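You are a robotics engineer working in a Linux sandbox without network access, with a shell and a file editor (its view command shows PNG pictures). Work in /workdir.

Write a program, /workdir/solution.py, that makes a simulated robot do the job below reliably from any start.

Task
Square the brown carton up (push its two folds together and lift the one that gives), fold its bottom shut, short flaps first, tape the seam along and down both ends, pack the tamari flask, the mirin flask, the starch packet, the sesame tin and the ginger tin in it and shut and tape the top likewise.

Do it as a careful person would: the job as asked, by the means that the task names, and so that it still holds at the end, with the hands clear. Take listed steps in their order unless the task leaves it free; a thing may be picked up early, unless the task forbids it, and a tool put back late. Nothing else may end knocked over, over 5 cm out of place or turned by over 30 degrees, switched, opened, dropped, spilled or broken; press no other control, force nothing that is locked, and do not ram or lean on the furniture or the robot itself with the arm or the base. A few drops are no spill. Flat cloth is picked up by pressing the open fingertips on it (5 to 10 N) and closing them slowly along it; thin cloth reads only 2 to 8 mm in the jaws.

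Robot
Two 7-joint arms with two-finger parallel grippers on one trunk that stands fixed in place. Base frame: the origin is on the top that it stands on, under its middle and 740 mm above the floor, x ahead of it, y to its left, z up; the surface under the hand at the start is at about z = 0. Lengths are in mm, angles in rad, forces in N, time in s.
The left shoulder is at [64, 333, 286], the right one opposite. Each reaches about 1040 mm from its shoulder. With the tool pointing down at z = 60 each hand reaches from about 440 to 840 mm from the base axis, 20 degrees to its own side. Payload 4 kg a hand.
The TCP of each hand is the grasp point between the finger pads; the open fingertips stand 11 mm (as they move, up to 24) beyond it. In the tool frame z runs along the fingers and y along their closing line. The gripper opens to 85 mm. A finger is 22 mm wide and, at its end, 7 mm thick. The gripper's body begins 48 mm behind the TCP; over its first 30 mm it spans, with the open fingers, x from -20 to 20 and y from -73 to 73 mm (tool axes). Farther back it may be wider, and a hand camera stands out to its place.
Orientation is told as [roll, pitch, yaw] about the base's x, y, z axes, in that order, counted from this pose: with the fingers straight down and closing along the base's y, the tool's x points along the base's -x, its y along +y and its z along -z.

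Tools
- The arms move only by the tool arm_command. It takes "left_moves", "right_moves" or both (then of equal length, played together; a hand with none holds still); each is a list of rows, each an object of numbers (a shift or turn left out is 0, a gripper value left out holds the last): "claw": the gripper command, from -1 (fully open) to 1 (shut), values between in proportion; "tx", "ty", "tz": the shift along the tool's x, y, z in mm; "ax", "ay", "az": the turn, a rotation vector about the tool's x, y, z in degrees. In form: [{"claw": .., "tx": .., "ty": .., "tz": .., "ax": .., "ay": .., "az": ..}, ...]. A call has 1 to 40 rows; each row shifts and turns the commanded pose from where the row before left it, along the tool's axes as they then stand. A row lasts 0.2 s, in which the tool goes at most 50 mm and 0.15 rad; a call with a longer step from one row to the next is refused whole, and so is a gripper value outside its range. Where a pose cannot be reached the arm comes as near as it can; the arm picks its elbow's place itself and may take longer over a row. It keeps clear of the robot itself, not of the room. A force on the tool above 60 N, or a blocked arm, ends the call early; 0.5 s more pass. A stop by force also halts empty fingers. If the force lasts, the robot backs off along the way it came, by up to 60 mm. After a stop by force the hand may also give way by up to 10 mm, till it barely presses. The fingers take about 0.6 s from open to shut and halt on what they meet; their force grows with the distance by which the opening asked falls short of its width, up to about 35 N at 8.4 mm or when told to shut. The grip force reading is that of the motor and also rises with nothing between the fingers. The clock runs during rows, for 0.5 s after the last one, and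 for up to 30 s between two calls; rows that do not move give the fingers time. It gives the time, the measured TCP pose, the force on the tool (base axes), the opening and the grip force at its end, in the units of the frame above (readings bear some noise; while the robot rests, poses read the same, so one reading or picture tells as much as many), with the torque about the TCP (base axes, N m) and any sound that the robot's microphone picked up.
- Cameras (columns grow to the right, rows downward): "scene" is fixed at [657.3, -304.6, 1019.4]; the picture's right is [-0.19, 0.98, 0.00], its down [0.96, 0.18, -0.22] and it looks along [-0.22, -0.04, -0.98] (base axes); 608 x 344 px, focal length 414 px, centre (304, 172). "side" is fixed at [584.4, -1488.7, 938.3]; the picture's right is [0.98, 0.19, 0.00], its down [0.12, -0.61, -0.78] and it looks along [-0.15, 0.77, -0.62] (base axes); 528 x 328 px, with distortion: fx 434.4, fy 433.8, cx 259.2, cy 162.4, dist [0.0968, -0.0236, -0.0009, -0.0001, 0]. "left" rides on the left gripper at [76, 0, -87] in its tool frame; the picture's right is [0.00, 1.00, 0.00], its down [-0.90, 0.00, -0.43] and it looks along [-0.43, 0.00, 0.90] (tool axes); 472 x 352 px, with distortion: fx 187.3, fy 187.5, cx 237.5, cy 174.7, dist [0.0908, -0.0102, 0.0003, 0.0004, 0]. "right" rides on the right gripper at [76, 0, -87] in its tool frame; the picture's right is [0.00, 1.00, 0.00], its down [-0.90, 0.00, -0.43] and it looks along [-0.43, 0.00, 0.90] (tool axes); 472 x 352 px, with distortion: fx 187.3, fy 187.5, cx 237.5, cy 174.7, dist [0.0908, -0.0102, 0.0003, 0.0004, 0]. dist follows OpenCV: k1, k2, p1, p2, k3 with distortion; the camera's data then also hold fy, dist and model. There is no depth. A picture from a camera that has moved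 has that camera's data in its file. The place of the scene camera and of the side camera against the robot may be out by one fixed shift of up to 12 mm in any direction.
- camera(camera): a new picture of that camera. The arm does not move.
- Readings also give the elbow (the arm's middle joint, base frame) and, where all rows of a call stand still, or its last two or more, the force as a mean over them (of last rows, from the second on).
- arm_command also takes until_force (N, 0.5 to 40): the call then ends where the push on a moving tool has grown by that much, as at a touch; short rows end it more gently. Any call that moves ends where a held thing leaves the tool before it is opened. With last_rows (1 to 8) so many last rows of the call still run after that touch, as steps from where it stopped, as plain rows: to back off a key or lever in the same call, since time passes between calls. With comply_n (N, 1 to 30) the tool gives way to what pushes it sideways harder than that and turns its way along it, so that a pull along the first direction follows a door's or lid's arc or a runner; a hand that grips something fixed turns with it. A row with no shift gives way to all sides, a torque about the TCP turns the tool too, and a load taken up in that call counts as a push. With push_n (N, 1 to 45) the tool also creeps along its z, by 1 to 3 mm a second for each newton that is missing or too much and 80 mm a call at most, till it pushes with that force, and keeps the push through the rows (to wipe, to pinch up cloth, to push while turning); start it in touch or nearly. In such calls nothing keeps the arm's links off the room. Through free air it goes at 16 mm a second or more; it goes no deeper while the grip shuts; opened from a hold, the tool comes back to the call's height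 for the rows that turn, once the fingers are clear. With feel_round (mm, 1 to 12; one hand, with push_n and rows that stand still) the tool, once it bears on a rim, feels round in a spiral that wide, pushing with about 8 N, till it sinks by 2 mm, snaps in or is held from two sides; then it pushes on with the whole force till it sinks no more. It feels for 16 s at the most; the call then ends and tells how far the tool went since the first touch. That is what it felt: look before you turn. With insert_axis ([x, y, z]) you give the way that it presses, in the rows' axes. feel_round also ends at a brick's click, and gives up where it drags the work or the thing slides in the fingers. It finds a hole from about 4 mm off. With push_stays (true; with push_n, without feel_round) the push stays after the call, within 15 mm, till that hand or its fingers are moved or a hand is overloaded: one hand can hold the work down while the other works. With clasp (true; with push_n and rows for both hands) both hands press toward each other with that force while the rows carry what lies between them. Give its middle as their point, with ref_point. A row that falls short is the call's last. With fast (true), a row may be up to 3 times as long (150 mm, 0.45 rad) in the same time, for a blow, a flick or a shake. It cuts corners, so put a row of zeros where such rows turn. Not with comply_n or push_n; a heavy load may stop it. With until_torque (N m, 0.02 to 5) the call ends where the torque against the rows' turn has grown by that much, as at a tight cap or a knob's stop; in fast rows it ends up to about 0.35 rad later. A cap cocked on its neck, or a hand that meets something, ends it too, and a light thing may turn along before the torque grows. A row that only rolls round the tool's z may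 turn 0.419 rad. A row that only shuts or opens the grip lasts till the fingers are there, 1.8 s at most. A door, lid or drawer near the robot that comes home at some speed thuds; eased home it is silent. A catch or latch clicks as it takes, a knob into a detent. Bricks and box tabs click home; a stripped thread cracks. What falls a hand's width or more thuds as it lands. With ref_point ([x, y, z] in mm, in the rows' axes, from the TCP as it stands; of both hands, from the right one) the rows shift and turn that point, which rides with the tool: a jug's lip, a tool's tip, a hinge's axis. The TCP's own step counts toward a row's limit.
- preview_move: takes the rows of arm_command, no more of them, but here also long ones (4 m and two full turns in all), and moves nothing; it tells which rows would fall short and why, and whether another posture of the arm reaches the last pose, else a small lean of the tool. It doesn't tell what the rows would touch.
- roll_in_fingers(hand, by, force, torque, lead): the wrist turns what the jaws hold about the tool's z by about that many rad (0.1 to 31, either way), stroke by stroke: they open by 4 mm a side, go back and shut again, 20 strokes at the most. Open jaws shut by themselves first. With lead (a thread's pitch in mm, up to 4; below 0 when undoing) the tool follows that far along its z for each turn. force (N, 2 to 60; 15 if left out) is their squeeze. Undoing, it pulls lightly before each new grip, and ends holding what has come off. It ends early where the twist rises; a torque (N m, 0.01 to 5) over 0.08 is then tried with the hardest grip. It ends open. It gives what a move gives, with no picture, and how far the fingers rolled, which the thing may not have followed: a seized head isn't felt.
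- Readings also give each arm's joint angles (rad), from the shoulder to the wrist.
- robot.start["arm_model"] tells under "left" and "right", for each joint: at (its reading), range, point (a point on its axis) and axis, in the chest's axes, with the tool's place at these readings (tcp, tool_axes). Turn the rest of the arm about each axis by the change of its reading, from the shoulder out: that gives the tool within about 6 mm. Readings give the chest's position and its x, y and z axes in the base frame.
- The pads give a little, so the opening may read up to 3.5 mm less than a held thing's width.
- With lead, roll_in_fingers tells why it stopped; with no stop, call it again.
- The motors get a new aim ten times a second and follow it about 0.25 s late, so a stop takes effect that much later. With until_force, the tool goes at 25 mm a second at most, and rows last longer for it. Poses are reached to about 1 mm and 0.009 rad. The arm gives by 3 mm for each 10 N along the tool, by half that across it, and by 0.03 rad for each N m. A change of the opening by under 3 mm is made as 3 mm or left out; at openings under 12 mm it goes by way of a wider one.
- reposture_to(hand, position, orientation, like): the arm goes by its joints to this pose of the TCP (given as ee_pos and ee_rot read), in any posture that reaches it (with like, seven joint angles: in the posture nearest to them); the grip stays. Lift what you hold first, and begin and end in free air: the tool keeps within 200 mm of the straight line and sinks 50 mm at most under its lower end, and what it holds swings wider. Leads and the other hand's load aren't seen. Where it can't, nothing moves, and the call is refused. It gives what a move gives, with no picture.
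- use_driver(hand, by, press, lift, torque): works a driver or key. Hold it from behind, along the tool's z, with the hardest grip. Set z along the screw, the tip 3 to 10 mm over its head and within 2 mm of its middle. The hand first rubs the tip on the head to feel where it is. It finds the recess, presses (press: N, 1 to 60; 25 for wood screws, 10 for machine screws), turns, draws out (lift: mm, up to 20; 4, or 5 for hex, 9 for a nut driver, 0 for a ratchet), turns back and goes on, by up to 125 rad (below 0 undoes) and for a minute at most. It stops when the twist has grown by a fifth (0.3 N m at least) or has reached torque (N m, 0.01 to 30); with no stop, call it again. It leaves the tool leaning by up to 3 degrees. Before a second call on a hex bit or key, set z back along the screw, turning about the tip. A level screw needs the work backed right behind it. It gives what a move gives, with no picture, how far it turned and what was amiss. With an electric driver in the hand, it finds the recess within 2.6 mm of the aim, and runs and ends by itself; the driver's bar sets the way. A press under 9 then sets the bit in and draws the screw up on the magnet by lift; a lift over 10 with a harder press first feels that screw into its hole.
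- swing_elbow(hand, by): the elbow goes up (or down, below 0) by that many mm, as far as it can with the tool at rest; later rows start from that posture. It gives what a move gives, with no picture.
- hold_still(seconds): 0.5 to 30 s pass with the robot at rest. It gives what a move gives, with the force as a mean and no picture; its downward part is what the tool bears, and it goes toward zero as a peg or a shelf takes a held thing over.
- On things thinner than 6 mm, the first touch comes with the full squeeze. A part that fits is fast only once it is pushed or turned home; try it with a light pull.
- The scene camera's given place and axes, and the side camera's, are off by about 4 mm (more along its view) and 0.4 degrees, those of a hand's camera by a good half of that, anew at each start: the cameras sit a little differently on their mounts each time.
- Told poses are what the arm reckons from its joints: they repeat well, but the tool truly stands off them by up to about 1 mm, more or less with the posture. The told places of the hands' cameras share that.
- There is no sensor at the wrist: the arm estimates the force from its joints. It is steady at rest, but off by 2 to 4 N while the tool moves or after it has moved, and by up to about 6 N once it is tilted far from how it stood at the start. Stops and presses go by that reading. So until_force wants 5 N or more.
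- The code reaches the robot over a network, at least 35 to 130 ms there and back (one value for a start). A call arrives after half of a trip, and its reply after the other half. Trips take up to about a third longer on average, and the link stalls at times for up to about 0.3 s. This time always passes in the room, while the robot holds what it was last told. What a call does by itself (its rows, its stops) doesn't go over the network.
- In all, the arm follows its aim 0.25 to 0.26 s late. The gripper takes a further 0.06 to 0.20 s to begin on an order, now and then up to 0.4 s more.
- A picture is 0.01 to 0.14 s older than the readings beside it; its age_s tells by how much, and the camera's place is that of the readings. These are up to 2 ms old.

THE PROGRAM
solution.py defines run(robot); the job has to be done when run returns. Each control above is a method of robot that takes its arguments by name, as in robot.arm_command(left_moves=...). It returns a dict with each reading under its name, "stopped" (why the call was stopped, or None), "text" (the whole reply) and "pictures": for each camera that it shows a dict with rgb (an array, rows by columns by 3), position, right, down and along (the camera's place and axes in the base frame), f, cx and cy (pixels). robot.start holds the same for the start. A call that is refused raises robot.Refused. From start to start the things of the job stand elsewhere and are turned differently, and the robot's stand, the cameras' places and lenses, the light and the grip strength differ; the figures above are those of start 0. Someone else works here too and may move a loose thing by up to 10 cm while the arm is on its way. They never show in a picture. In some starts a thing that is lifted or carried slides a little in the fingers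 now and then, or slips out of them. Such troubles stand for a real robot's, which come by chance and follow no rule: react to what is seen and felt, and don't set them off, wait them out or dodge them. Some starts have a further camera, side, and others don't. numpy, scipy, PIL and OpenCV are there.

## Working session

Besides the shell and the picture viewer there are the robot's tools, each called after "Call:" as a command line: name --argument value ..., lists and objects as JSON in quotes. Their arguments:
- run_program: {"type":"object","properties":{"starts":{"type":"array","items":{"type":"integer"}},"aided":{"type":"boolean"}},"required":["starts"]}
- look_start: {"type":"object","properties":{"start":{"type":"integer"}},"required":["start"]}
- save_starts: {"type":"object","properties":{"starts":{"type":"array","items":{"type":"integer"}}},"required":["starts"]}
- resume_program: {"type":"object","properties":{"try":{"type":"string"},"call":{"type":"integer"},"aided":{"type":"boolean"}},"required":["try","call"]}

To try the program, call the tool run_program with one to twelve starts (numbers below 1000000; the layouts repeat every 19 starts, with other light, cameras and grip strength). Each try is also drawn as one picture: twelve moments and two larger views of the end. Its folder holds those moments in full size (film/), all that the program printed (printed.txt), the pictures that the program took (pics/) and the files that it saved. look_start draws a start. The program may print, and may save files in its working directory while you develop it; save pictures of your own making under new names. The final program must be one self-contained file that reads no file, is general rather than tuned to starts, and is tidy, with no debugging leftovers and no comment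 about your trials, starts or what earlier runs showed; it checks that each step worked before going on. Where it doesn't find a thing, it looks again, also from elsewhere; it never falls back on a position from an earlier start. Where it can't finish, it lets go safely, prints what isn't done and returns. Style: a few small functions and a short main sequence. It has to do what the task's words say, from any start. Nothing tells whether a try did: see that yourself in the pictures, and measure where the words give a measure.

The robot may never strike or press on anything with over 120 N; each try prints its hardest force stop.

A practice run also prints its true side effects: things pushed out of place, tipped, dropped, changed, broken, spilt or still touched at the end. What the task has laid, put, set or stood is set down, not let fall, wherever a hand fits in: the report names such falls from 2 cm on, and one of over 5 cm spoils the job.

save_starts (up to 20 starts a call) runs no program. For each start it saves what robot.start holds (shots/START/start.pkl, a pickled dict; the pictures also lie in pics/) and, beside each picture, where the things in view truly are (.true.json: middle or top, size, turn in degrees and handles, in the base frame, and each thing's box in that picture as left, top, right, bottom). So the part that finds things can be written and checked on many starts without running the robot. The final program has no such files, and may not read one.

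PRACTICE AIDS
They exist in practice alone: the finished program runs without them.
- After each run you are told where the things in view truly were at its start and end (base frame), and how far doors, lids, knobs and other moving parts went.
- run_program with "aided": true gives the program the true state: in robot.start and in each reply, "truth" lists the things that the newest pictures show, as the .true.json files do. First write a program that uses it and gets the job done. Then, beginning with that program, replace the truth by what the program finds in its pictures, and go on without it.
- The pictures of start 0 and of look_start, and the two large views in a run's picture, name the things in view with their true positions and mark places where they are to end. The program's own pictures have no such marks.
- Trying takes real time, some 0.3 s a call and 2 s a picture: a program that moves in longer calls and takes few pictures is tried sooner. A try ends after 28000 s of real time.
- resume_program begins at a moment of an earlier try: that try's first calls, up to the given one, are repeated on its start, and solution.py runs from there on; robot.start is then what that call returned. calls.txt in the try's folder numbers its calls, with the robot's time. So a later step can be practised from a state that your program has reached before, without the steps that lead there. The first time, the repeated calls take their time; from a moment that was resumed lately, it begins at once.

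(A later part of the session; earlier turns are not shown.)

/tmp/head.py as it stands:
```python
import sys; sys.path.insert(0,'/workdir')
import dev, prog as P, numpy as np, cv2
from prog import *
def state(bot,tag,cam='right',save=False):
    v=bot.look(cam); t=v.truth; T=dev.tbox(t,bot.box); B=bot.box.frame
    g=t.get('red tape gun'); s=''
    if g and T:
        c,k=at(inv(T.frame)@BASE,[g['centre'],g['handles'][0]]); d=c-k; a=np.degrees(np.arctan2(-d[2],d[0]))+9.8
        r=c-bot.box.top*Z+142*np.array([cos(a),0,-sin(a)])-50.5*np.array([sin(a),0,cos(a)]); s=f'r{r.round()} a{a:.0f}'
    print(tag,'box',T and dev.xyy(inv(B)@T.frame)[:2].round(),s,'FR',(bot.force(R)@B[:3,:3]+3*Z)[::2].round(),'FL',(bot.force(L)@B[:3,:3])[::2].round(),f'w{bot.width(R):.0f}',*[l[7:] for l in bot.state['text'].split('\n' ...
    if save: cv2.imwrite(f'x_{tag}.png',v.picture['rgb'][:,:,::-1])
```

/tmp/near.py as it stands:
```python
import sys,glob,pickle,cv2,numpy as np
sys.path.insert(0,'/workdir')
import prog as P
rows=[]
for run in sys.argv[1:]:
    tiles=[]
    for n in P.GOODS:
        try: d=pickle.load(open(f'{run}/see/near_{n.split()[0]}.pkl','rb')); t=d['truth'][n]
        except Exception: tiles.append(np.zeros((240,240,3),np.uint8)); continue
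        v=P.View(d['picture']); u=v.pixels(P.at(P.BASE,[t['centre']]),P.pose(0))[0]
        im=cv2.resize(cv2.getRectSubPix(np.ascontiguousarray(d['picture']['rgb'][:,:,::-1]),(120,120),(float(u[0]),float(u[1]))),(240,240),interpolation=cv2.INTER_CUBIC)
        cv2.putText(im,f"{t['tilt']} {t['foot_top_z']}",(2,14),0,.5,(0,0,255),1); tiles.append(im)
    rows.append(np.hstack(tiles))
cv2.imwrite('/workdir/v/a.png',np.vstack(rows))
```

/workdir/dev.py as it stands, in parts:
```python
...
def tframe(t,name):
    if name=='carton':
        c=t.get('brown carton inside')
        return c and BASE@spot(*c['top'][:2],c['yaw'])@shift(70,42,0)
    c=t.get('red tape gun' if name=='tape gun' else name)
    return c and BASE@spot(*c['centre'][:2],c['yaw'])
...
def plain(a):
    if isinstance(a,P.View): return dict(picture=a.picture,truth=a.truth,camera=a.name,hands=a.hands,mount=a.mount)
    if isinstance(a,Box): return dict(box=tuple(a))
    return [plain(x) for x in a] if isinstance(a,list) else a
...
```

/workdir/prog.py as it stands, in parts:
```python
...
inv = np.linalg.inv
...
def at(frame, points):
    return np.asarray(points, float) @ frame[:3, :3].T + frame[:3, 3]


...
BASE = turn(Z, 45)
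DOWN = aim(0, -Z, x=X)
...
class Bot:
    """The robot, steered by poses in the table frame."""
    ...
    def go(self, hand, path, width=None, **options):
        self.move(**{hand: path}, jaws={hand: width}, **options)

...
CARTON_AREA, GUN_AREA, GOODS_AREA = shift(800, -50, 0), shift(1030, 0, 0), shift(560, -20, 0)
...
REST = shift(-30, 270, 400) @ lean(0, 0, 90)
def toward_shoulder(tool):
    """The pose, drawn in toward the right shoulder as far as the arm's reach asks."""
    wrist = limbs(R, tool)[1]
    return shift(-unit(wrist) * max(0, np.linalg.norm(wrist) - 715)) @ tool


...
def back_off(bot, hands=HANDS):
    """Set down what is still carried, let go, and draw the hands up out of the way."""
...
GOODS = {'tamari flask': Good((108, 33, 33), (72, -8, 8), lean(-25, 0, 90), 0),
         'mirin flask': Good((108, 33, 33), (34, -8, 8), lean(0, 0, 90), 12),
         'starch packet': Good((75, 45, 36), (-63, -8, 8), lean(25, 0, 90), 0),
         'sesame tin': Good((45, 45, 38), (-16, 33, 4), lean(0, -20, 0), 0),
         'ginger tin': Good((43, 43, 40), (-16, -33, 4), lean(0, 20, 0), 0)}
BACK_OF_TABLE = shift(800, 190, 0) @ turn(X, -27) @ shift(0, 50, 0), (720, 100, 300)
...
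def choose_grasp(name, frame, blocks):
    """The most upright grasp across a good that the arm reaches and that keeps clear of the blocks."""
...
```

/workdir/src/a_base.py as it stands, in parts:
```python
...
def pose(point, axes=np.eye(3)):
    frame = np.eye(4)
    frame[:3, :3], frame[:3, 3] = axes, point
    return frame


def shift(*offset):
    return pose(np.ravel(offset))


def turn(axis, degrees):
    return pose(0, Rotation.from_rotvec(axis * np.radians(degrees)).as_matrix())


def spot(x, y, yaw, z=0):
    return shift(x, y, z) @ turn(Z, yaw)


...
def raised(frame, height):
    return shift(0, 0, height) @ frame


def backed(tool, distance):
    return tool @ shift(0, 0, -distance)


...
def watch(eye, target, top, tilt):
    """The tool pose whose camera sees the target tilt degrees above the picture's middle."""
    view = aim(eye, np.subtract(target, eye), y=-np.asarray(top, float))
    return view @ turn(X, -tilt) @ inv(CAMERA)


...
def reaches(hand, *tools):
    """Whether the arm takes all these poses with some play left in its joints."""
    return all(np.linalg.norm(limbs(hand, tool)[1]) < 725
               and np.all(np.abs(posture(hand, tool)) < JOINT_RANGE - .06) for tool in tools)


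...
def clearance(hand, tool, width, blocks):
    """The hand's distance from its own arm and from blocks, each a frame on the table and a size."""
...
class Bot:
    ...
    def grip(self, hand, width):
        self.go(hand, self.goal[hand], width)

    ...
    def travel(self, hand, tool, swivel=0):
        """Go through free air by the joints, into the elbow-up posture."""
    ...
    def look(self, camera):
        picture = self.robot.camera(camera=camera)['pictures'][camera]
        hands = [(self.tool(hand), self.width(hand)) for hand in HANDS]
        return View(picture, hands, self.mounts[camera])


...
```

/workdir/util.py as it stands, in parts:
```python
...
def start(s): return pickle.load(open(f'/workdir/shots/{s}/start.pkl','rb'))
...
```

View /workdir/v/a.png

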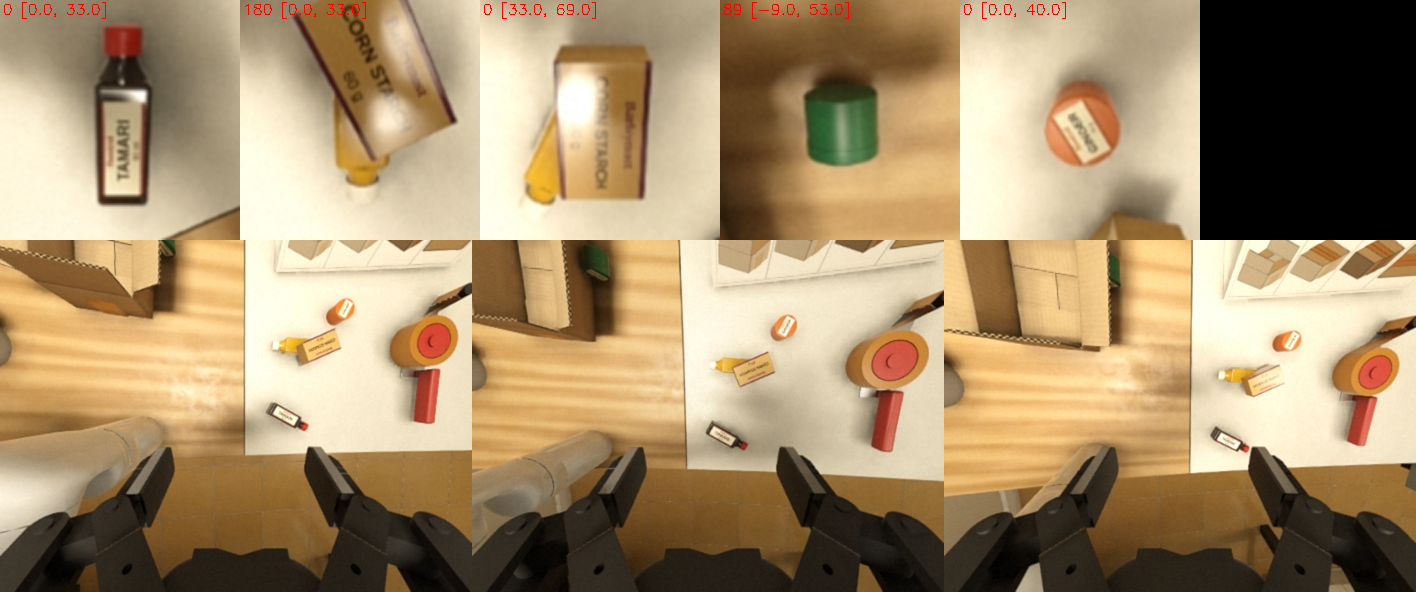

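```bash
cd /workdir; cat > /tmp/tipover.py <<'EOF'
import pickle
def shot(bot,tag):
    v=bot.look(R); pickle.dump(dev.plain(v),open(f'see/{tag}.pkl','wb')); return v
def overview(bot,save=None,st=((-110,-80),(50,10),(-120,60),(20,-130))):
    t={}; bot.grip(R,85)
    for i,(x,y) in enumerate(st):
        bot.travel(R,toward_shoulder(GOODS_AREA@watch([x,y,470],[x/2,y/2+10,0],Y,12))); t.update((shot(bot,f'{save}{i}') if save else bot.look(R)).truth)
    return t
def tip_over(bot,name,t,blocks,yaws,h0,h1,width,c=None):
    c=at(BASE,t[name]['centre']) if c is None else c
    def tool(yaw,p,h): return backed(spot(*c[:2],yaw,h)@turn(Y,p)@DOWN,16)
    opts=[(min(clearance(R,a,width+12,blocks),clearance(R,b,width+12,blocks)),yaw,a,b) for yaw in yaws for s in (1,-1) for a,b in [(tool(yaw,-45*s,h0),tool(yaw,45*s,h1+3))] if reaches(R,a,b,raised(a,120),raised(b,120))]
    if not opts: print(name,'no way'); return
    _,yaw,a,b=max(opts,key=lambda o:o[0])
    bot.travel(R,raised(a,120)); bot.go(R,backed(a,40),min(85,width+14)); bot.go(R,a,step=10); bot.grip(R,0); bot.go(R,[raised(a,50),raised(b,50)]); bot.go(R,b,step=10)
    bot.go(R,b,min(85,width+14),wait=3); bot.go(R,[backed(b,40),raised(backed(b,40),100)]); return yaw
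def overturn(bot,rng,names=GOODS,flat=False):
    t=overview(bot,st=((-110,-80),(50,10)))
    for name in names:
        if name not in t: continue
        blocks=[(dev.tframe(t,n),GOODS[n].size) for n in GOODS if n!=name and n in t]+[BACK_OF_TABLE]+([(bot.box.frame,(218,282,150))] if bot.box else [])
        F=dev.tframe(t,name); yaw=t[name]['yaw']+45
        try:
            if 'tin' in name:
                y=tip_over(bot,name,t,blocks,range(0,360,30),19,22,45)
                if y is not None and rng.random()<.5:
                    bot.travel(R,raised(F@DOWN,200)) if reaches(R,raised(F@DOWN,200)) else 0
                    t.update(bot.look(R).truth); tip_over(bot,name,t,blocks,(y,y+180),22,20,45)
            elif 'packet' in name: tip_over(bot,name,t,blocks,(yaw+90,yaw-90),18,22.5,75)
            else:
                g=choose_grasp(name,F,blocks); bot.travel(R,raised(g,120)); bot.go(R,backed(g,40),53); bot.go(R,g,step=10); bot.grip(R,0)
                opts=[raised(F,52)@turn(X,a)@shift(0,0,-17)@inv(F)@g for a in (58,-58)]
                b=max(opts,key=lambda b:reaches(R,b)*1000+clearance(R,b,70,blocks))
                bot.go(R,[raised(g,60),b]); bot.go(R,b,70,wait=4); bot.go(R,[backed(b,30),raised(backed(b,30),120)])
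        except Trouble as e: print(name,e); back_off(bot,[R])
def main(robot):
    bot=Bot(robot); rng=np.random.default_rng(int(abs(robot.start['right_ee_pos'][0]*1000)+robot.start['pictures']['scene']['rgb'].sum()%1000))
    bot.go(L, pose([240, 220, 380], bot.goal[L][:3, :3])); bot.travel(L, REST)
    overturn(bot,rng)
    t=overview(bot,'far')
    for name in GOODS:
        if name not in t: print(name,'gone'); continue
        c=at(BASE,t[name]['centre']); print(name[:3],t[name]['tilt'],end='; ')
        if c[2]>0:
            try: bot.travel(R,raised(choose_grasp(name,spot(*c[:2],t[name]['yaw']+45),[BACK_OF_TABLE]),110)); shot(bot,'near_'+name.split()[0])
            except Trouble as e: print(e)
EOF
(cat /tmp/head.py /tmp/tipover.py; echo "def run(robot): dev.go(robot,main)") > solution.py
```

```text
(no output)
```

Call:
run_program --starts '[400,401,402]' --aided true

```text
start 400: the program ran to its end; ended at 128 s after 56 calls; force stops 0; side effects: none; picture: runs/103_start400/film.png
truly, at the start (base frame, mm): brown carton middle [427.0, -583.0, 2.0], turned -30.0 degrees; tamari flask middle [279.0, -423.0, 17.0], turned 156.0 degrees; brown carton inside top [406.0, -619.0, 74.0], turned -30.0 degrees; mirin flask middle [372.0, -335.0, 17.0], turned 154.0 degrees; starch packet middle [532.0, -375.0, 18.0], turned -147.0 degrees; sesame tin middle [458.0, -278.0, 19.0], turned -152.0 degrees; ginger tin middle [243.0, -510.0, 20.0], turned 68.0 degrees; brown carton left top flap middle [442.0, -499.0, 8.0], turned to 0.0 degrees (shut 90.0, open 0.0); brown carton left wall middle [402.0, -568.0, 8.0], turned to 2.0 degrees (shut 90.0, open 0.0); brown carton front top flap middle [470.0, -511.0, 2.0], turned to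 0.0 degrees (shut 90.0, open 0.0); brown carton left bottom flap middle [361.0, -636.0, 8.0], turned to 0.0 degrees (shut 90.0, open 0.0); brown carton front bottom flap middle [385.0, -655.0, 2.0], turned to 0.0 degrees (shut 90.0, open 0.0); brown carton back top flap middle [591.0, -582.0, 11.0], turned to 0.0 degrees (shut 90.0, open 0.0); brown carton back wall middle [548.0, -654.0, 11.0], turned to 178.0 degrees (shut 90.0, open 0.0); brown carton right top flap middle [615.0, -600.0, 4.0], turned to -0.0 degrees (shut 90.0, open 0.0); carton leaflet middle [691.0, -279.0, 133.0], turned -49.0 degrees
truly, at the end (base frame, mm): brown carton middle [427.0, -583.0, 2.0], turned -30.0 degrees; tamari flask middle [278.0, -428.0, 17.0], turned 164.0 degrees; brown carton inside top [406.0, -619.0, 74.0], turned -30.0 degrees; mirin flask middle [372.0, -335.0, 17.0], turned 154.0 degrees; starch packet middle [531.0, -375.0, 23.0], turned -147.0 degrees; sesame tin middle [447.0, -288.0, 22.0], turned -134.0 degrees; ginger tin middle [243.0, -510.0, 20.0], turned 68.0 degrees; brown carton left wall middle [402.0, -568.0, 8.0], turned to 2.0 degrees (shut 90.0, open 0.0); brown carton left bottom flap middle [361.0, -636.0, 8.0], turned to 0.0 degrees (shut 90.0, open 0.0); brown carton left top flap middle [442.0, -499.0, 8.0], turned to 0.0 degrees (shut 90.0, open 0.0); brown carton front bottom flap middle [385.0, -655.0, 2.0], turned to 0.0 degrees (shut 90.0, open 0.0); brown carton front top flap middle [470.0, -511.0, 2.0], turned to 0.0 degrees (shut 90.0, open 0.0); brown carton back wall middle [548.0, -654.0, 11.0], turned to 178.0 degrees (shut 90.0, open 0.0); brown carton back bottom flap middle [505.0, -726.0, 11.0], turned to 0.0 degrees (shut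 90.0, open 0.0); brown carton back top flap middle [591.0, -582.0, 11.0], turned to 0.0 degrees (shut 90.0, open 0.0); brown carton right top flap middle [615.0, -600.0, 4.0], turned to -0.0 degrees (shut 90.0, open 0.0)
truly, parts that move: brown carton left top flap turns from 90 (shut) to 0 (open) degrees: 0 at the start, 0 to 0 on the way, 0 at the end; brown carton left wall turns from 90 (shut) to 0 (open) degrees: 2 at the start, 2 to 2 on the way, 2 at the end; brown carton front top flap turns from 90 (shut) to 0 (open) degrees: 0 at the start, 0 to 0 on the way, 0 at the end; brown carton left bottom flap turns from 90 (shut) to 0 (open) degrees: 0 at the start, 0 to 0 on the way, 0 at the end; brown carton front bottom flap turns from 90 (shut) to 0 (open) degrees: 0 at the start, 0 to 0 on the way, 0 at the end; brown carton back top flap turns from 90 (shut) to 0 (open) degrees: 0 at the start, 0 to 0 on the way, 0 at the end; brown carton back wall turns from 90 (shut) to 0 (open) degrees: 178 at the start, 178 to 178 on the way, 178 at the end; brown carton right top flap turns from 90 (shut) to 0 (open) degrees: -0 at the start, -0 to -0 on the way, -0 at the end
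ginger tin no way
tam 0; mir 0; sta 90; ses 89; gin 0; done

start 401: the program ran to its end; ended at 158 s after 64 calls; force stops 0; side effects: none; picture: runs/103_start401/film.png
truly, at the start (base frame, mm): brown carton middle [477.0, -697.0, 2.0], turned -41.0 degrees; tamari flask middle [335.0, -547.0, 17.0], turned -66.0 degrees; brown carton inside top [450.0, -728.0, 74.0], turned -41.0 degrees; mirin flask middle [315.0, -410.0, 17.0], turned 115.0 degrees; starch packet middle [429.0, -491.0, 18.0], turned 138.0 degrees; sesame tin middle [404.0, -359.0, 19.0], turned 169.0 degrees; ginger tin middle [549.0, -486.0, 20.0], turned 151.0 degrees; brown carton left top flap middle [507.0, -616.0, 8.0], turned to 0.0 degrees (shut 90.0, open 0.0); brown carton left wall middle [455.0, -677.0, 8.0], turned to 2.0 degrees (shut 90.0, open 0.0); brown carton front top flap middle [532.0, -633.0, 2.0], turned to 0.0 degrees (shut 90.0, open 0.0); brown carton left bottom flap middle [402.0, -737.0, 8.0], turned to 0.0 degrees (shut 90.0, open 0.0); brown carton front bottom flap middle [422.0, -760.0, 2.0], turned to 0.0 degrees (shut 90.0, open 0.0); brown carton back top flap middle [638.0, -725.0, 11.0], turned to 0.0 degrees (shut 90.0, open 0.0); brown carton back wall middle [583.0, -788.0, 11.0], turned to 178.0 degrees (shut 90.0, open 0.0); brown carton back bottom flap middle [528.0, -852.0, 11.0], turned to 0.0 degrees (shut 90.0, open 0.0); brown carton right wall middle [606.0, -808.0, 4.0], turned to 2.0 degrees (shut 90.0, open 0.0)
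truly, at the end (base frame, mm): brown carton middle [477.0, -697.0, 2.0], turned -41.0 degrees; tamari flask middle [338.0, -545.0, 17.0], turned -66.0 degrees; brown carton inside top [450.0, -728.0, 74.0], turned -41.0 degrees; mirin flask middle [308.0, -415.0, 17.0], turned 110.0 degrees; starch packet middle [429.0, -490.0, 23.0], turned 138.0 degrees; sesame tin middle [407.0, -359.0, 22.0], turned 165.0 degrees; ginger tin middle [549.0, -485.0, 21.0], turned -166.0 degrees; brown carton left top flap middle [507.0, -616.0, 8.0], turned to 0.0 degrees (shut 90.0, open 0.0); brown carton front top flap middle [532.0, -633.0, 2.0], turned to 0.0 degrees (shut 90.0, open 0.0); carton leaflet middle [765.0, -362.0, 133.0], turned -43.0 degrees; brown carton left wall middle [455.0, -677.0, 8.0], turned to 2.0 degrees (shut 90.0, open 0.0); brown carton back top flap middle [638.0, -725.0, 11.0], turned to 0.0 degrees (shut 90.0, open 0.0); brown carton left bottom flap middle [402.0, -737.0, 8.0], turned to 0.0 degrees (shut 90.0, open 0.0); brown carton back wall middle [583.0, -788.0, 11.0], turned to 178.0 degrees (shut 90.0, open 0.0); brown carton front bottom flap middle [422.0, -760.0, 2.0], turned to 0.0 degrees (shut 90.0, open 0.0); brown carton right wall middle [606.0, -808.0, 4.0], turned to 2.0 degrees (shut 90.0, open 0.0)
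truly, parts that move: brown carton left top flap turns from 90 (shut) to 0 (open) degrees: 0 at the start, 0 to 0 on the way, 0 at the end; brown carton left wall turns from 90 (shut) to 0 (open) degrees: 2 at the start, 2 to 2 on the way, 2 at the end; brown carton front top flap turns from 90 (shut) to 0 (open) degrees: 0 at the start, 0 to 0 on the way, 0 at the end; brown carton left bottom flap turns from 90 (shut) to 0 (open) degrees: 0 at the start, 0 to 0 on the way, 0 at the end; brown carton front bottom flap turns from 90 (shut) to 0 (open) degrees: 0 at the start, 0 to 0 on the way, 0 at the end; brown carton back top flap turns from 90 (shut) to 0 (open) degrees: 0 at the start, 0 to 0 on the way, 0 at the end; brown carton back wall turns from 90 (shut) to 0 (open) degrees: 178 at the start, 178 to 178 on the way, 178 at the end; brown carton back bottom flap turns from 90 (shut) to 0 (open) degrees: 0 at the start, 0 to 0 on the way, 0 at the end
tam 0; mir 0; sta 90; ses 89; gin 89; done

start 402: the program ran to its end; ended at 210 s after 84 calls; force stops 0; side effects: none; picture: runs/103_start402/film.png
truly, at the start (base frame, mm): brown carton middle [422.0, -502.0, 2.0], turned -53.0 degrees; tamari flask middle [211.0, -491.0, 17.0], turned -105.0 degrees; brown carton inside top [389.0, -527.0, 74.0], turned -53.0 degrees; mirin flask middle [281.0, -375.0, 17.0], turned -45.0 degrees; starch packet middle [331.0, -287.0, 18.0], turned 30.0 degrees; sesame tin middle [398.0, -211.0, 19.0], turned -22.0 degrees; ginger tin middle [503.0, -323.0, 20.0], turned -163.0 degrees; brown carton back wall middle [506.0, -614.0, 11.0], turned to 178.0 degrees (shut 90.0, open 0.0); brown carton back bottom flap middle [439.0,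 -664.0, 11.0], turned to 0.0 degrees (shut 90.0, open 0.0); brown carton right wall middle [524.0, -639.0, 4.0], turned to 2.0 degrees (shut 90.0, open 0.0); brown carton right bottom flap middle [460.0, -686.0, 4.0], turned to -0.0 degrees (shut 90.0, open 0.0); brown carton back top flap middle [573.0, -564.0, 11.0], turned to 0.0 degrees (shut 90.0, open 0.0); brown carton front bottom flap middle [355.0, -552.0, 2.0], turned to 0.0 degrees (shut 90.0, open 0.0); brown carton left wall middle [404.0, -478.0, 8.0], turned to 2.0 degrees (shut 90.0, open 0.0); brown carton right top flap middle [588.0, -591.0, 4.0], turned to -0.0 degrees (shut 90.0, open 0.0); brown carton left bottom flap middle [340.0, -526.0, 8.0], turned to 0.0 degrees (shut 90.0, open 0.0)
truly, at the end (base frame, mm): brown carton middle [422.0, -502.0, 2.0], turned -53.0 degrees; tamari flask middle [200.0, -488.0, 17.0], turned -100.0 degrees; brown carton inside top [389.0, -527.0, 74.0], turned -53.0 degrees; mirin flask middle [269.0, -383.0, 17.0], turned -61.0 degrees; starch packet middle [331.0, -287.0, 23.0], turned 30.0 degrees; sesame tin middle [401.0, -211.0, 19.0], turned 110.0 degrees; ginger tin middle [512.0, -320.0, 20.0], turned 170.0 degrees; brown carton left top flap middle [468.0, -430.0, 8.0], turned to 0.0 degrees (shut 90.0, open 0.0); brown carton front top flap middle [490.0, -452.0, 2.0], turned to 0.0 degrees (shut 90.0, open 0.0); carton leaflet middle [714.0, -255.0, 133.0], turned -46.0 degrees; brown carton left wall middle [404.0, -478.0, 8.0], turned to 2.0 degrees (shut 90.0, open 0.0); brown carton back top flap middle [573.0, -564.0, 11.0], turned to 0.0 degrees (shut 90.0, open 0.0); brown carton left bottom flap middle [340.0, -526.0, 8.0], turned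 to 0.0 degrees (shut 90.0, open 0.0); brown carton right top flap middle [588.0, -591.0, 4.0], turned to -0.0 degrees (shut 90.0, open 0.0); brown carton front bottom flap middle [355.0, -552.0, 2.0], turned to 0.0 degrees (shut 90.0, open 0.0); brown carton back wall middle [506.0, -614.0, 11.0], turned to 178.0 degrees (shut 90.0, open 0.0)
truly, parts that move: brown carton back wall turns from 90 (shut) to 0 (open) degrees: 178 at the start, 178 to 178 on the way, 178 at the end; brown carton back bottom flap turns from 90 (shut) to 0 (open) degrees: 0 at the start, 0 to 0 on the way, 0 at the end; brown carton right wall turns from 90 (shut) to 0 (open) degrees: 2 at the start, 2 to 2 on the way, 2 at the end; brown carton right bottom flap turns from 90 (shut) to 0 (open) degrees: -0 at the start, -0 to -0 on the way, -0 at the end; brown carton back top flap turns from 90 (shut) to 0 (open) degrees: 0 at the start, 0 to 0 on the way, 0 at the end; brown carton front bottom flap turns from 90 (shut) to 0 (open) degrees: 0 at the start, 0 to 0 on the way, 0 at the end; brown carton left wall turns from 90 (shut) to 0 (open) degrees: 2 at the start, 2 to 2 on the way, 2 at the end; brown carton right top flap turns from 90 (shut) to 0 (open) degrees: -0 at the start, -0 to -0 on the way, -0 at the end
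tam 0; mir 0; sta 90; ses 180; gin 180; done
```

```bash
cd /workdir; sed -i 's/opts=\[raised(F,52)@turn(X,a)@shift(0,0,-17)@inv(F)@g for a in (58,-58)\]/opts=[spot(*F[:2,3],y,rng.uniform(85,120))@turn(X,a)@shift(0,0,-17)@inv(F)@g for a in (84,-84) for y in range(0,360,20)]/; s/b=max(opts,key=lambda b:reaches(R,b)\*1000+clearance(R,b,70,blocks))/b=max(opts,key=lambda b:reaches(R,b,raised(b,100),backed(b,50))*1000+min(40,clearance(R,b,70,blocks))+np.abs(posture(R,b)[4:]).max()*-5)/; s/bot.go(R,\[raised(g,60),b\]); bot.go(R,b,70,wait=4); bot.go(R,\[backed(b,30),raised(backed(b,30),120)\])/bot.go(R,raised(g,150)); bot.travel(R,raised(b,100)); bot.go(R,b); bot.go(R,b@turn(Z,0),45,wait=2); bot.go(R,backed(b,50),step=50,wait=4); bot.go(R,raised(backed(b,50),140))/' /tmp/tipover.py; (cat /tmp/head.py /tmp/tipover.py; echo "def run(robot): dev.go(robot,main)") > solution.py
```

```text
(no output)
```

Call:
run_program --starts '[403,404,405,406,407,408]' --aided true

```text
start 403: the program ran to its end; ended at 155 s after 92 calls; force stops 0; side effects: pk mirin was dropped, not set down; pk tamari was dropped, not set down; picture: runs/104_start403/film.png
truly, at the start (base frame, mm): brown carton middle [454.0, -555.0, 2.0], turned -73.0 degrees; tamari flask middle [310.0, -435.0, 17.0], turned 111.0 degrees; brown carton inside top [414.0, -567.0, 74.0], turned -73.0 degrees; mirin flask middle [536.0, -387.0, 17.0], turned 154.0 degrees; starch packet middle [414.0, -185.0, 18.0], turned -86.0 degrees; sesame tin middle [356.0, -309.0, 19.0], turned -48.0 degrees; ginger tin middle [440.0, -330.0, 20.0], turned -47.0 degrees; brown carton left wall middle [445.0, -526.0, 8.0], turned to 2.0 degrees (shut 90.0, open 0.0); brown carton left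 bottom flap middle [369.0, -549.0, 8.0], turned to 0.0 degrees (shut 90.0, open 0.0); brown carton left top flap middle [522.0, -503.0, 8.0], turned to 0.0 degrees (shut 90.0, open 0.0); brown carton front bottom flap middle [374.0, -579.0, 2.0], turned to 0.0 degrees (shut 90.0, open 0.0); brown carton front top flap middle [534.0, -531.0, 2.0], turned to 0.0 degrees (shut 90.0, open 0.0); brown carton back wall middle [494.0, -689.0, 11.0], turned to 178.0 degrees (shut 90.0, open 0.0); brown carton back bottom flap middle [414.0, -713.0, 11.0], turned to 0.0 degrees (shut 90.0, open 0.0); brown carton back top flap middle [574.0, -665.0, 11.0], turned to 0.0 degrees (shut 90.0, open 0.0); brown carton right wall middle [503.0, -718.0, 4.0], turned to 2.0 degrees (shut 90.0, open 0.0)
truly, at the end (base frame, mm): brown carton middle [454.0, -555.0, 2.0], turned -73.0 degrees; tamari flask middle [308.0, -436.0, 17.0], turned 111.0 degrees; brown carton inside top [414.0, -567.0, 74.0], turned -73.0 degrees; mirin flask middle [536.0, -388.0, 17.0], turned 154.0 degrees; starch packet middle [414.0, -185.0, 18.0], turned -86.0 degrees; sesame tin middle [356.0, -310.0, 19.0], turned 78.0 degrees; ginger tin middle [430.0, -338.0, 21.0], turned -135.0 degrees; brown carton left wall middle [445.0, -526.0, 8.0], turned to 2.0 degrees (shut 90.0, open 0.0); brown carton left top flap middle [522.0, -503.0, 8.0], turned to 0.0 degrees (shut 90.0, open 0.0); brown carton left bottom flap middle [369.0, -549.0, 8.0], turned to 0.0 degrees (shut 90.0, open 0.0); brown carton front top flap middle [534.0, -531.0, 2.0], turned to 0.0 degrees (shut 90.0, open 0.0); brown carton front bottom flap middle [374.0, -579.0, 2.0], turned to 0.0 degrees (shut 90.0, open 0.0); brown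 carton back wall middle [494.0, -689.0, 11.0], turned to 178.0 degrees (shut 90.0, open 0.0); brown carton back top flap middle [574.0, -665.0, 11.0], turned to 0.0 degrees (shut 90.0, open 0.0); brown carton back bottom flap middle [414.0, -713.0, 11.0], turned to 0.0 degrees (shut 90.0, open 0.0); carton leaflet middle [830.0, -379.0, 133.0], turned -46.0 degrees
truly, parts that move: brown carton left wall turns from 90 (shut) to 0 (open) degrees: 2 at the start, 2 to 2 on the way, 2 at the end; brown carton left bottom flap turns from 90 (shut) to 0 (open) degrees: 0 at the start, 0 to 0 on the way, 0 at the end; brown carton left top flap turns from 90 (shut) to 0 (open) degrees: 0 at the start, 0 to 0 on the way, 0 at the end; brown carton front bottom flap turns from 90 (shut) to 0 (open) degrees: 0 at the start, 0 to 0 on the way, 0 at the end; brown carton front top flap turns from 90 (shut) to 0 (open) degrees: 0 at the start, 0 to 0 on the way, 0 at the end; brown carton back wall turns from 90 (shut) to 0 (open) degrees: 178 at the start, 178 to 178 on the way, 178 at the end; brown carton back bottom flap turns from 90 (shut) to 0 (open) degrees: 0 at the start, 0 to 0 on the way, 0 at the end; brown carton back top flap turns from 90 (shut) to 0 (open) degrees: 0 at the start, 0 to 0 on the way, 0 at the end
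tamari flask the right arm finds no way
mirin flask the right arm finds no way
starch packet no way
tam 0; mir 0; sta 0; ses 180; gin 89; done

start 404: the program ran to its end; ended at 147 s after 79 calls; force stops 0; side effects: none; picture: runs/104_start404/film.png
truly, at the start (base frame, mm): brown carton middle [439.0, -558.0, 2.0], turned -45.0 degrees; tamari flask middle [261.0, -511.0, 17.0], turned -32.0 degrees; brown carton inside top [409.0, -588.0, 74.0], turned -45.0 degrees; mirin flask middle [419.0, -318.0, 17.0], turned -132.0 degrees; starch packet middle [351.0, -393.0, 18.0], turned 141.0 degrees; sesame tin middle [409.0, -222.0, 19.0], turned -140.0 degrees; ginger tin middle [354.0, -294.0, 20.0], turned 160.0 degrees; brown carton left top flap middle [474.0, -480.0, 8.0], turned to 0.0 degrees (shut 90.0, open 0.0); brown carton front top flap middle [498.0, -499.0, 2.0], turned to 0.0 degrees (shut 90.0, open 0.0); brown carton left wall middle [418.0, -537.0, 8.0], turned to 2.0 degrees (shut 90.0, open 0.0); brown carton left bottom flap middle [361.0, -593.0, 8.0], turned to 0.0 degrees (shut 90.0, open 0.0); brown carton back top flap middle [597.0, -598.0, 11.0], turned to 0.0 degrees (shut 90.0, open 0.0); brown carton front bottom flap middle [380.0, -617.0, 2.0], turned to 0.0 degrees (shut 90.0, open 0.0); brown carton back wall middle [538.0, -657.0, 11.0], turned to 178.0 degrees (shut 90.0, open 0.0); brown carton right top flap middle [616.0, -622.0, 4.0], turned to -0.0 degrees (shut 90.0, open 0.0); brown carton right wall middle [559.0, -678.0, 4.0], turned to 2.0 degrees (shut 90.0, open 0.0)
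truly, at the end (base frame, mm): brown carton middle [439.0, -558.0, 2.0], turned -45.0 degrees; tamari flask middle [262.0, -513.0, 17.0], turned -33.0 degrees; brown carton inside top [409.0, -588.0, 74.0], turned -45.0 degrees; mirin flask middle [420.0, -326.0, 17.0], turned 171.0 degrees; starch packet middle [347.0, -404.0, 23.0], turned 156.0 degrees; sesame tin middle [411.0, -217.0, 22.0], turned -137.0 degrees; ginger tin middle [333.0, -355.0, 20.0], turned 171.0 degrees; brown carton left top flap middle [474.0, -480.0, 8.0], turned to 0.0 degrees (shut 90.0, open 0.0); brown carton left wall middle [418.0, -537.0, 8.0], turned to 2.0 degrees (shut 90.0, open 0.0); brown carton front top flap middle [498.0, -499.0, 2.0], turned to 0.0 degrees (shut 90.0, open 0.0); brown carton left bottom flap middle [361.0, -593.0, 8.0], turned to 0.0 degrees (shut 90.0, open 0.0); brown carton front bottom flap middle [380.0, -617.0, 2.0], turned to 0.0 degrees (shut 90.0, open 0.0); brown carton back top flap middle [597.0, -598.0, 11.0], turned to 0.0 degrees (shut 90.0, open 0.0); brown carton back wall middle [538.0, -657.0, 11.0], turned to 178.0 degrees (shut 90.0, open 0.0); brown carton back bottom flap middle [479.0, -716.0, 11.0], turned to 0.0 degrees (shut 90.0, open 0.0); brown carton right top flap middle [616.0, -622.0, 4.0], turned to -0.0 degrees (shut 90.0, open 0.0)
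truly, parts that move: brown carton left top flap turns from 90 (shut) to 0 (open) degrees: 0 at the start, 0 to 0 on the way, 0 at the end; brown carton front top flap turns from 90 (shut) to 0 (open) degrees: 0 at the start, 0 to 0 on the way, 0 at the end; brown carton left wall turns from 90 (shut) to 0 (open) degrees: 2 at the start, 2 to 2 on the way, 2 at the end; brown carton left bottom flap turns from 90 (shut) to 0 (open) degrees: 0 at the start, 0 to 0 on the way, 0 at the end; brown carton back top flap turns from 90 (shut) to 0 (open) degrees: 0 at the start, 0 to 0 on the way, 0 at the end; brown carton front bottom flap turns from 90 (shut) to 0 (open) degrees: 0 at the start, 0 to 0 on the way, 0 at the end; brown carton back wall turns from 90 (shut) to 0 (open) degrees: 178 at the start, 178 to 178 on the way, 178 at the end; brown carton right top flap turns from 90 (shut) to 0 (open) degrees: -0 at the start, -0 to -0 on the way, -0 at the end
tamari flask the right arm finds no way
tam 0; mir 90; sta 90; ses 89; gin 0; done

start 405: the program ran to its end; ended at 199 s after 81 calls; force stops 0; side effects: none; picture: runs/104_start405/film.png
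truly, at the start (base frame, mm): brown carton middle [472.0, -557.0, 2.0], turned 41.0 degrees; tamari flask middle [251.0, -516.0, 17.0], turned -25.0 degrees; brown carton inside top [500.0, -589.0, 74.0], turned 41.0 degrees; mirin flask middle [324.0, -426.0, 17.0], turned 67.0 degrees; starch packet middle [461.0, -280.0, 18.0], turned -63.0 degrees; sesame tin middle [282.0, -327.0, 19.0], turned -79.0 degrees; ginger tin middle [411.0, -368.0, 20.0], turned 96.0 degrees; brown carton left wall middle [450.0, -577.0, 8.0], turned to 2.0 degrees (shut 90.0, open 0.0); brown carton left bottom flap middle [502.0, -637.0, 8.0], turned to 0.0 degrees (shut 90.0, open 0.0); brown carton left top flap middle [397.0, -516.0, 8.0], turned to 0.0 degrees (shut 90.0, open 0.0); brown carton front bottom flap middle [528.0, -620.0, 2.0], turned to 0.0 degrees (shut 90.0, open 0.0); brown carton front top flap middle [417.0, -494.0, 2.0], turned to 0.0 degrees (shut 90.0, open 0.0); brown carton back wall middle [578.0, -465.0, 11.0], turned to 178.0 degrees (shut 90.0, open 0.0); brown carton back bottom flap middle [633.0, -528.0, 11.0], turned to 0.0 degrees (shut 90.0, open 0.0); brown carton back top flap middle [523.0, -402.0, 11.0], turned to 0.0 degrees (shut 90.0, open 0.0); brown carton right top flap middle [548.0, -385.0, 4.0], turned to -0.0 degrees (shut 90.0, open 0.0)
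truly, at the end (base frame, mm): brown carton middle [472.0, -557.0, 2.0], turned 41.0 degrees; tamari flask middle [245.0, -587.0, 17.0], turned 175.0 degrees; brown carton inside top [500.0, -589.0, 74.0], turned 41.0 degrees; mirin flask middle [322.0, -367.0, 17.0], turned 27.0 degrees; starch packet middle [461.0, -280.0, 18.0], turned -63.0 degrees; sesame tin middle [290.0, -307.0, 22.0], turned -23.0 degrees; ginger tin middle [415.0, -373.0, 20.0], turned 77.0 degrees; brown carton back top flap middle [523.0, -402.0, 11.0], turned to 0.0 degrees (shut 90.0, open 0.0); brown carton front top flap middle [417.0, -494.0, 2.0], turned to 0.0 degrees (shut 90.0, open 0.0); brown carton right top flap middle [548.0, -385.0, 4.0], turned to -0.0 degrees (shut 90.0, open 0.0); brown carton left top flap middle [397.0, -516.0, 8.0], turned to 0.0 degrees (shut 90.0, open 0.0); brown carton back wall middle [578.0, -465.0, 11.0], turned to 178.0 degrees (shut 90.0, open 0.0); brown carton left wall middle [450.0, -577.0, 8.0], turned to 2.0 degrees (shut 90.0, open 0.0); carton leaflet middle [676.0, -256.0, 133.0], turned -51.0 degrees; brown carton back bottom flap middle [633.0, -528.0, 11.0], turned to 0.0 degrees (shut 90.0, open 0.0); brown carton front bottom flap middle [528.0, -620.0, 2.0], turned to 0.0 degrees (shut 90.0, open 0.0)
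truly, parts that move: brown carton left wall turns from 90 (shut) to 0 (open) degrees: 2 at the start, 2 to 2 on the way, 2 at the end; brown carton left bottom flap turns from 90 (shut) to 0 (open) degrees: 0 at the start, 0 to 0 on the way, 0 at the end; brown carton left top flap turns from 90 (shut) to 0 (open) degrees: 0 at the start, 0 to 0 on the way, 0 at the end; brown carton front bottom flap turns from 90 (shut) to 0 (open) degrees: 0 at the start, 0 to 0 on the way, 0 at the end; brown carton front top flap turns from 90 (shut) to 0 (open) degrees: 0 at the start, 0 to 0 on the way, 0 at the end; brown carton back wall turns from 90 (shut) to 0 (open) degrees: 178 at the start, 178 to 178 on the way, 178 at the end; brown carton back bottom flap turns from 90 (shut) to 0 (open) degrees: 0 at the start, 0 to 0 on the way, 0 at the end; brown carton back top flap turns from 90 (shut) to 0 (open) degrees: 0 at the start, 0 to 0 on the way, 0 at the end
starch packet no way
#42  out of reach
sesame tin out of reach
tam 180; mir 180; sta 0; ses 89; gin 0; done

start 406: the program ran to its end; ended at 178 s after 73 calls; force stops 0; side effects: none; picture: runs/104_start406/film.png
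truly, at the start (base frame, mm): tamari flask middle [227.0, -487.0, 17.0], turned -42.0 degrees; brown carton inside top [409.0, -588.0, 74.0], turned -45.0 degrees; mirin flask middle [280.0, -434.0, 17.0], turned -49.0 degrees; starch packet middle [335.0, -376.0, 18.0], turned -40.0 degrees; sesame tin middle [484.0, -279.0, 19.0], turned 156.0 degrees; ginger tin middle [515.0, -415.0, 20.0], turned 119.0 degrees; brown carton left wall middle [418.0, -537.0, 8.0], turned to 2.0 degrees (shut 90.0, open 0.0); brown carton left top flap middle [474.0, -480.0, 8.0], turned to 0.0 degrees (shut 90.0, open 0.0); brown carton front top flap middle [498.0, -499.0, 2.0], turned to 0.0 degrees (shut 90.0, open 0.0); brown carton left bottom flap middle [361.0, -593.0, 8.0], turned to 0.0 degrees (shut 90.0, open 0.0); brown carton front bottom flap middle [380.0, -617.0, 2.0], turned to 0.0 degrees (shut 90.0, open 0.0); brown carton back wall middle [538.0, -657.0, 11.0], turned to 178.0 degrees (shut 90.0, open 0.0); brown carton back top flap middle [597.0, -598.0, 11.0], turned to 0.0 degrees (shut 90.0, open 0.0); brown carton back bottom flap middle [479.0, -716.0, 11.0], turned to 0.0 degrees (shut 90.0, open 0.0); brown carton right wall middle [559.0, -678.0, 4.0], turned to 2.0 degrees (shut 90.0, open 0.0); brown carton right top flap middle [616.0, -622.0, 4.0], turned to -0.0 degrees (shut 90.0, open 0.0)
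truly, at the end (base frame, mm): 
truly, parts that move: brown carton left wall turns from 90 (shut) to 0 (open) degrees: 2 at the start, 2 to 2 on the way, 2 at the end; brown carton left top flap turns from 90 (shut) to 0 (open) degrees: 0 at the start, 0 to 0 on the way, 0 at the end; brown carton front top flap turns from 90 (shut) to 0 (open) degrees: 0 at the start, 0 to 0 on the way, 0 at the end; brown carton left bottom flap turns from 90 (shut) to 0 (open) degrees: 0 at the start, 0 to 0 on the way, 0 at the end; brown carton front bottom flap turns from 90 (shut) to 0 (open) degrees: 0 at the start, 0 to 0 on the way, 0 at the end; brown carton back wall turns from 90 (shut) to 0 (open) degrees: 178 at the start, 178 to 178 on the way, 178 at the end; brown carton back top flap turns from 90 (shut) to 0 (open) degrees: 0 at the start, 0 to 0 on the way, 0 at the end; brown carton back bottom flap turns from 90 (shut) to 0 (open) degrees: 0 at the start, 0 to 0 on the way, 0 at the end
#21  stopped in row 1 (right hand): the held thing left the tool; the commanded pose is now the measured one
starch packet no way
tamari flask gone
mirin flask gone
starch packet gone
sesame tin gone
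ginger tin gone
done

start 407: the program ran to its end; ended at 168 s after 98 calls; force stops 0; side effects: none; picture: runs/104_start407/film.png
truly, at the start (base frame, mm): brown carton middle [502.0, -675.0, 2.0], turned -30.0 degrees; tamari flask middle [284.0, -583.0, 17.0], turned -38.0 degrees; brown carton inside top [481.0, -711.0, 74.0], turned -30.0 degrees; mirin flask middle [356.0, -509.0, 17.0], turned -49.0 degrees; starch packet middle [494.0, -444.0, 18.0], turned -51.0 degrees; sesame tin middle [406.0, -402.0, 19.0], turned -31.0 degrees; ginger tin middle [508.0, -352.0, 20.0], turned -151.0 degrees; brown carton left top flap middle [515.0, -590.0, 8.0], turned to 0.0 degrees (shut 90.0, open 0.0); brown carton front top flap middle [543.0, -602.0, 2.0], turned to 0.0 degrees (shut 90.0, open 0.0); brown carton left wall middle [476.0, -660.0, 8.0], turned to 2.0 degrees (shut 90.0, open 0.0); brown carton left bottom flap middle [436.0, -729.0, 8.0], turned to 0.0 degrees (shut 90.0, open 0.0); brown carton front bottom flap middle [460.0, -748.0, 2.0], turned to 0.0 degrees (shut 90.0, open 0.0); brown carton back top flap middle [665.0, -671.0, 11.0], turned to 0.0 degrees (shut 90.0, open 0.0); brown carton back wall middle [624.0, -744.0, 11.0], turned to 178.0 degrees (shut 90.0, open 0.0)
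truly, at the end (base frame, mm): brown carton middle [502.0, -675.0, 2.0], turned -30.0 degrees; tamari flask middle [285.0, -583.0, 17.0], turned -38.0 degrees; brown carton inside top [481.0, -711.0, 74.0], turned -30.0 degrees; mirin flask middle [354.0, -509.0, 17.0], turned -55.0 degrees; starch packet middle [494.0, -444.0, 23.0], turned -51.0 degrees; sesame tin middle [397.0, -402.0, 19.0], turned -21.0 degrees; ginger tin middle [509.0, -353.0, 21.0], turned -165.0 degrees; brown carton left top flap middle [515.0, -590.0, 8.0], turned to 0.0 degrees (shut 90.0, open 0.0); brown carton front top flap middle [543.0, -602.0, 2.0], turned to 0.0 degrees (shut 90.0, open 0.0); carton leaflet middle [823.0, -395.0, 133.0], turned -40.0 degrees; brown carton left wall middle [476.0, -660.0, 8.0], turned to 2.0 degrees (shut 90.0, open 0.0); brown carton back top flap middle [665.0, -671.0, 11.0], turned to 0.0 degrees (shut 90.0, open 0.0); brown carton left bottom flap middle [436.0, -729.0, 8.0], turned to 0.0 degrees (shut 90.0, open 0.0); brown carton front bottom flap middle [460.0, -748.0, 2.0], turned to 0.0 degrees (shut 90.0, open 0.0); brown carton back wall middle [624.0, -744.0, 11.0], turned to 178.0 degrees (shut 90.0, open 0.0)
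truly, parts that move: brown carton left top flap turns from 90 (shut) to 0 (open) degrees: 0 at the start, 0 to 0 on the way, 0 at the end; brown carton front top flap turns from 90 (shut) to 0 (open) degrees: 0 at the start, 0 to 0 on the way, 0 at the end; brown carton left wall turns from 90 (shut) to 0 (open) degrees: 2 at the start, 2 to 2 on the way, 2 at the end; brown carton left bottom flap turns from 90 (shut) to 0 (open) degrees: 0 at the start, 0 to 0 on the way, 0 at the end; brown carton front bottom flap turns from 90 (shut) to 0 (open) degrees: 0 at the start, 0 to 0 on the way, 0 at the end; brown carton back top flap turns from 90 (shut) to 0 (open) degrees: 0 at the start, 0 to 0 on the way, 0 at the end; brown carton back wall turns from 90 (shut) to 0 (open) degrees: 178 at the start, 178 to 178 on the way, 178 at the end; brown carton back bottom flap turns from 90 (shut) to 0 (open) degrees: 0 at the start, 0 to 0 on the way, 0 at the end
tamari flask the right arm finds no way
mirin flask the right arm finds no way
tam 0; mir 0; sta 90; ses 180; gin 89; done

start 408: the program ran to its end; ended at 178 s after 81 calls; force stops 0; side effects: pk mirin was dropped, not set down; picture: runs/104_start408/film.png
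truly, at the start (base frame, mm): brown carton middle [467.0, -435.0, 2.0], turned -39.0 degrees; tamari flask middle [189.0, -460.0, 17.0], turned -4.0 degrees; brown carton inside top [440.0, -467.0, 74.0], turned -39.0 degrees; mirin flask middle [361.0, -193.0, 17.0], turned 130.0 degrees; starch packet middle [309.0, -357.0, 18.0], turned 25.0 degrees; sesame tin middle [455.0, -243.0, 19.0], turned -157.0 degrees; ginger tin middle [366.0, -292.0, 20.0], turned -138.0 degrees; brown carton back bottom flap middle [522.0, -588.0, 11.0], turned to 0.0 degrees (shut 90.0, open 0.0); brown carton front bottom flap middle [414.0, -500.0, 2.0], turned to 0.0 degrees (shut 90.0, open 0.0); brown carton back wall middle [575.0, -523.0, 11.0], turned to 178.0 degrees (shut 90.0, open 0.0); brown carton left bottom flap middle [393.0, -478.0, 8.0], turned to 0.0 degrees (shut 90.0, open 0.0); brown carton left wall middle [443.0, -416.0, 8.0], turned to 2.0 degrees (shut 90.0, open 0.0); red tape gun middle [639.0, -713.0, 29.0], turned 46.0 degrees; brown carton back top flap middle [628.0, -458.0, 11.0], turned to 0.0 degrees (shut 90.0, open 0.0); brown carton front top flap middle [519.0, -369.0, 2.0], turned to 0.0 degrees (shut 90.0, open 0.0); brown carton left top flap middle [494.0, -354.0, 8.0], turned to 0.0 degrees (shut 90.0, open 0.0)
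truly, at the end (base frame, mm): brown carton middle [467.0, -435.0, 2.0], turned -39.0 degrees; tamari flask middle [208.0, -401.0, 17.0], turned 130.0 degrees; brown carton inside top [440.0, -467.0, 74.0], turned -39.0 degrees; mirin flask middle [362.0, -192.0, 17.0], turned 129.0 degrees; starch packet middle [309.0, -357.0, 18.0], turned 25.0 degrees; sesame tin middle [448.0, -249.0, 22.0], turned -139.0 degrees; ginger tin middle [359.0, -289.0, 20.0], turned 85.0 degrees; brown carton left top flap middle [494.0, -354.0, 8.0], turned to 0.0 degrees (shut 90.0, open 0.0); brown carton left wall middle [443.0, -416.0, 8.0], turned to 2.0 degrees (shut 90.0, open 0.0); brown carton front top flap middle [519.0, -369.0, 2.0], turned to 0.0 degrees (shut 90.0, open 0.0); brown carton left bottom flap middle [393.0, -478.0, 8.0], turned to 0.0 degrees (shut 90.0, open 0.0); brown carton front bottom flap middle [414.0, -500.0, 2.0], turned to 0.0 degrees (shut 90.0, open 0.0); carton leaflet middle [682.0, -237.0, 133.0], turned -50.0 degrees; brown carton back top flap middle [628.0, -458.0, 11.0], turned to 0.0 degrees (shut 90.0, open 0.0); brown carton back wall middle [575.0, -523.0, 11.0], turned to 178.0 degrees (shut 90.0, open 0.0); brown carton back bottom flap middle [522.0, -588.0, 11.0], turned to 0.0 degrees (shut 90.0, open 0.0)
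truly, parts that move: brown carton back bottom flap turns from 90 (shut) to 0 (open) degrees: 0 at the start, 0 to 0 on the way, 0 at the end; brown carton front bottom flap turns from 90 (shut) to 0 (open) degrees: 0 at the start, 0 to 0 on the way, 0 at the end; brown carton back wall turns from 90 (shut) to 0 (open) degrees: 178 at the start, 178 to 178 on the way, 178 at the end; brown carton left bottom flap turns from 90 (shut) to 0 (open) degrees: 0 at the start, 0 to 0 on the way, 0 at the end; brown carton left wall turns from 90 (shut) to 0 (open) degrees: 2 at the start, 2 to 2 on the way, 2 at the end; brown carton back top flap turns from 90 (shut) to 0 (open) degrees: 0 at the start, 0 to 0 on the way, 0 at the end; brown carton front top flap turns from 90 (shut) to 0 (open) degrees: 0 at the start, 0 to 0 on the way, 0 at the end; brown carton left top flap turns from 90 (shut) to 0 (open) degrees: 0 at the start, 0 to 0 on the way, 0 at the end
mirin flask the right arm finds no way
starch packet no way
tam 90; mir 0; sta 0; ses 89; gin 180; done
```

```bash
cd /workdir; python /tmp/near.py runs/103_start40* runs/104_start40[34578]; python -c "
import cv2,numpy as np
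a=cv2.imread('/workdir/v/a.png'); a=cv2.resize(a,None,fx=.55,fy=.55,interpolation=cv2.INTER_AREA); b=cv2.imread('/workdir/runs/104_start406/film.png'); b=cv2.resize(b,None,fx=.7,fy=.7,interpolation=cv2.INTER_AREA)
cv2.imwrite('/workdir/v/a.png',np.hstack([a,np.pad(b,((0,a.shape[0]-b.shape[0]),(0,0),(0,0)))]))"
```

```text
(no output)
```

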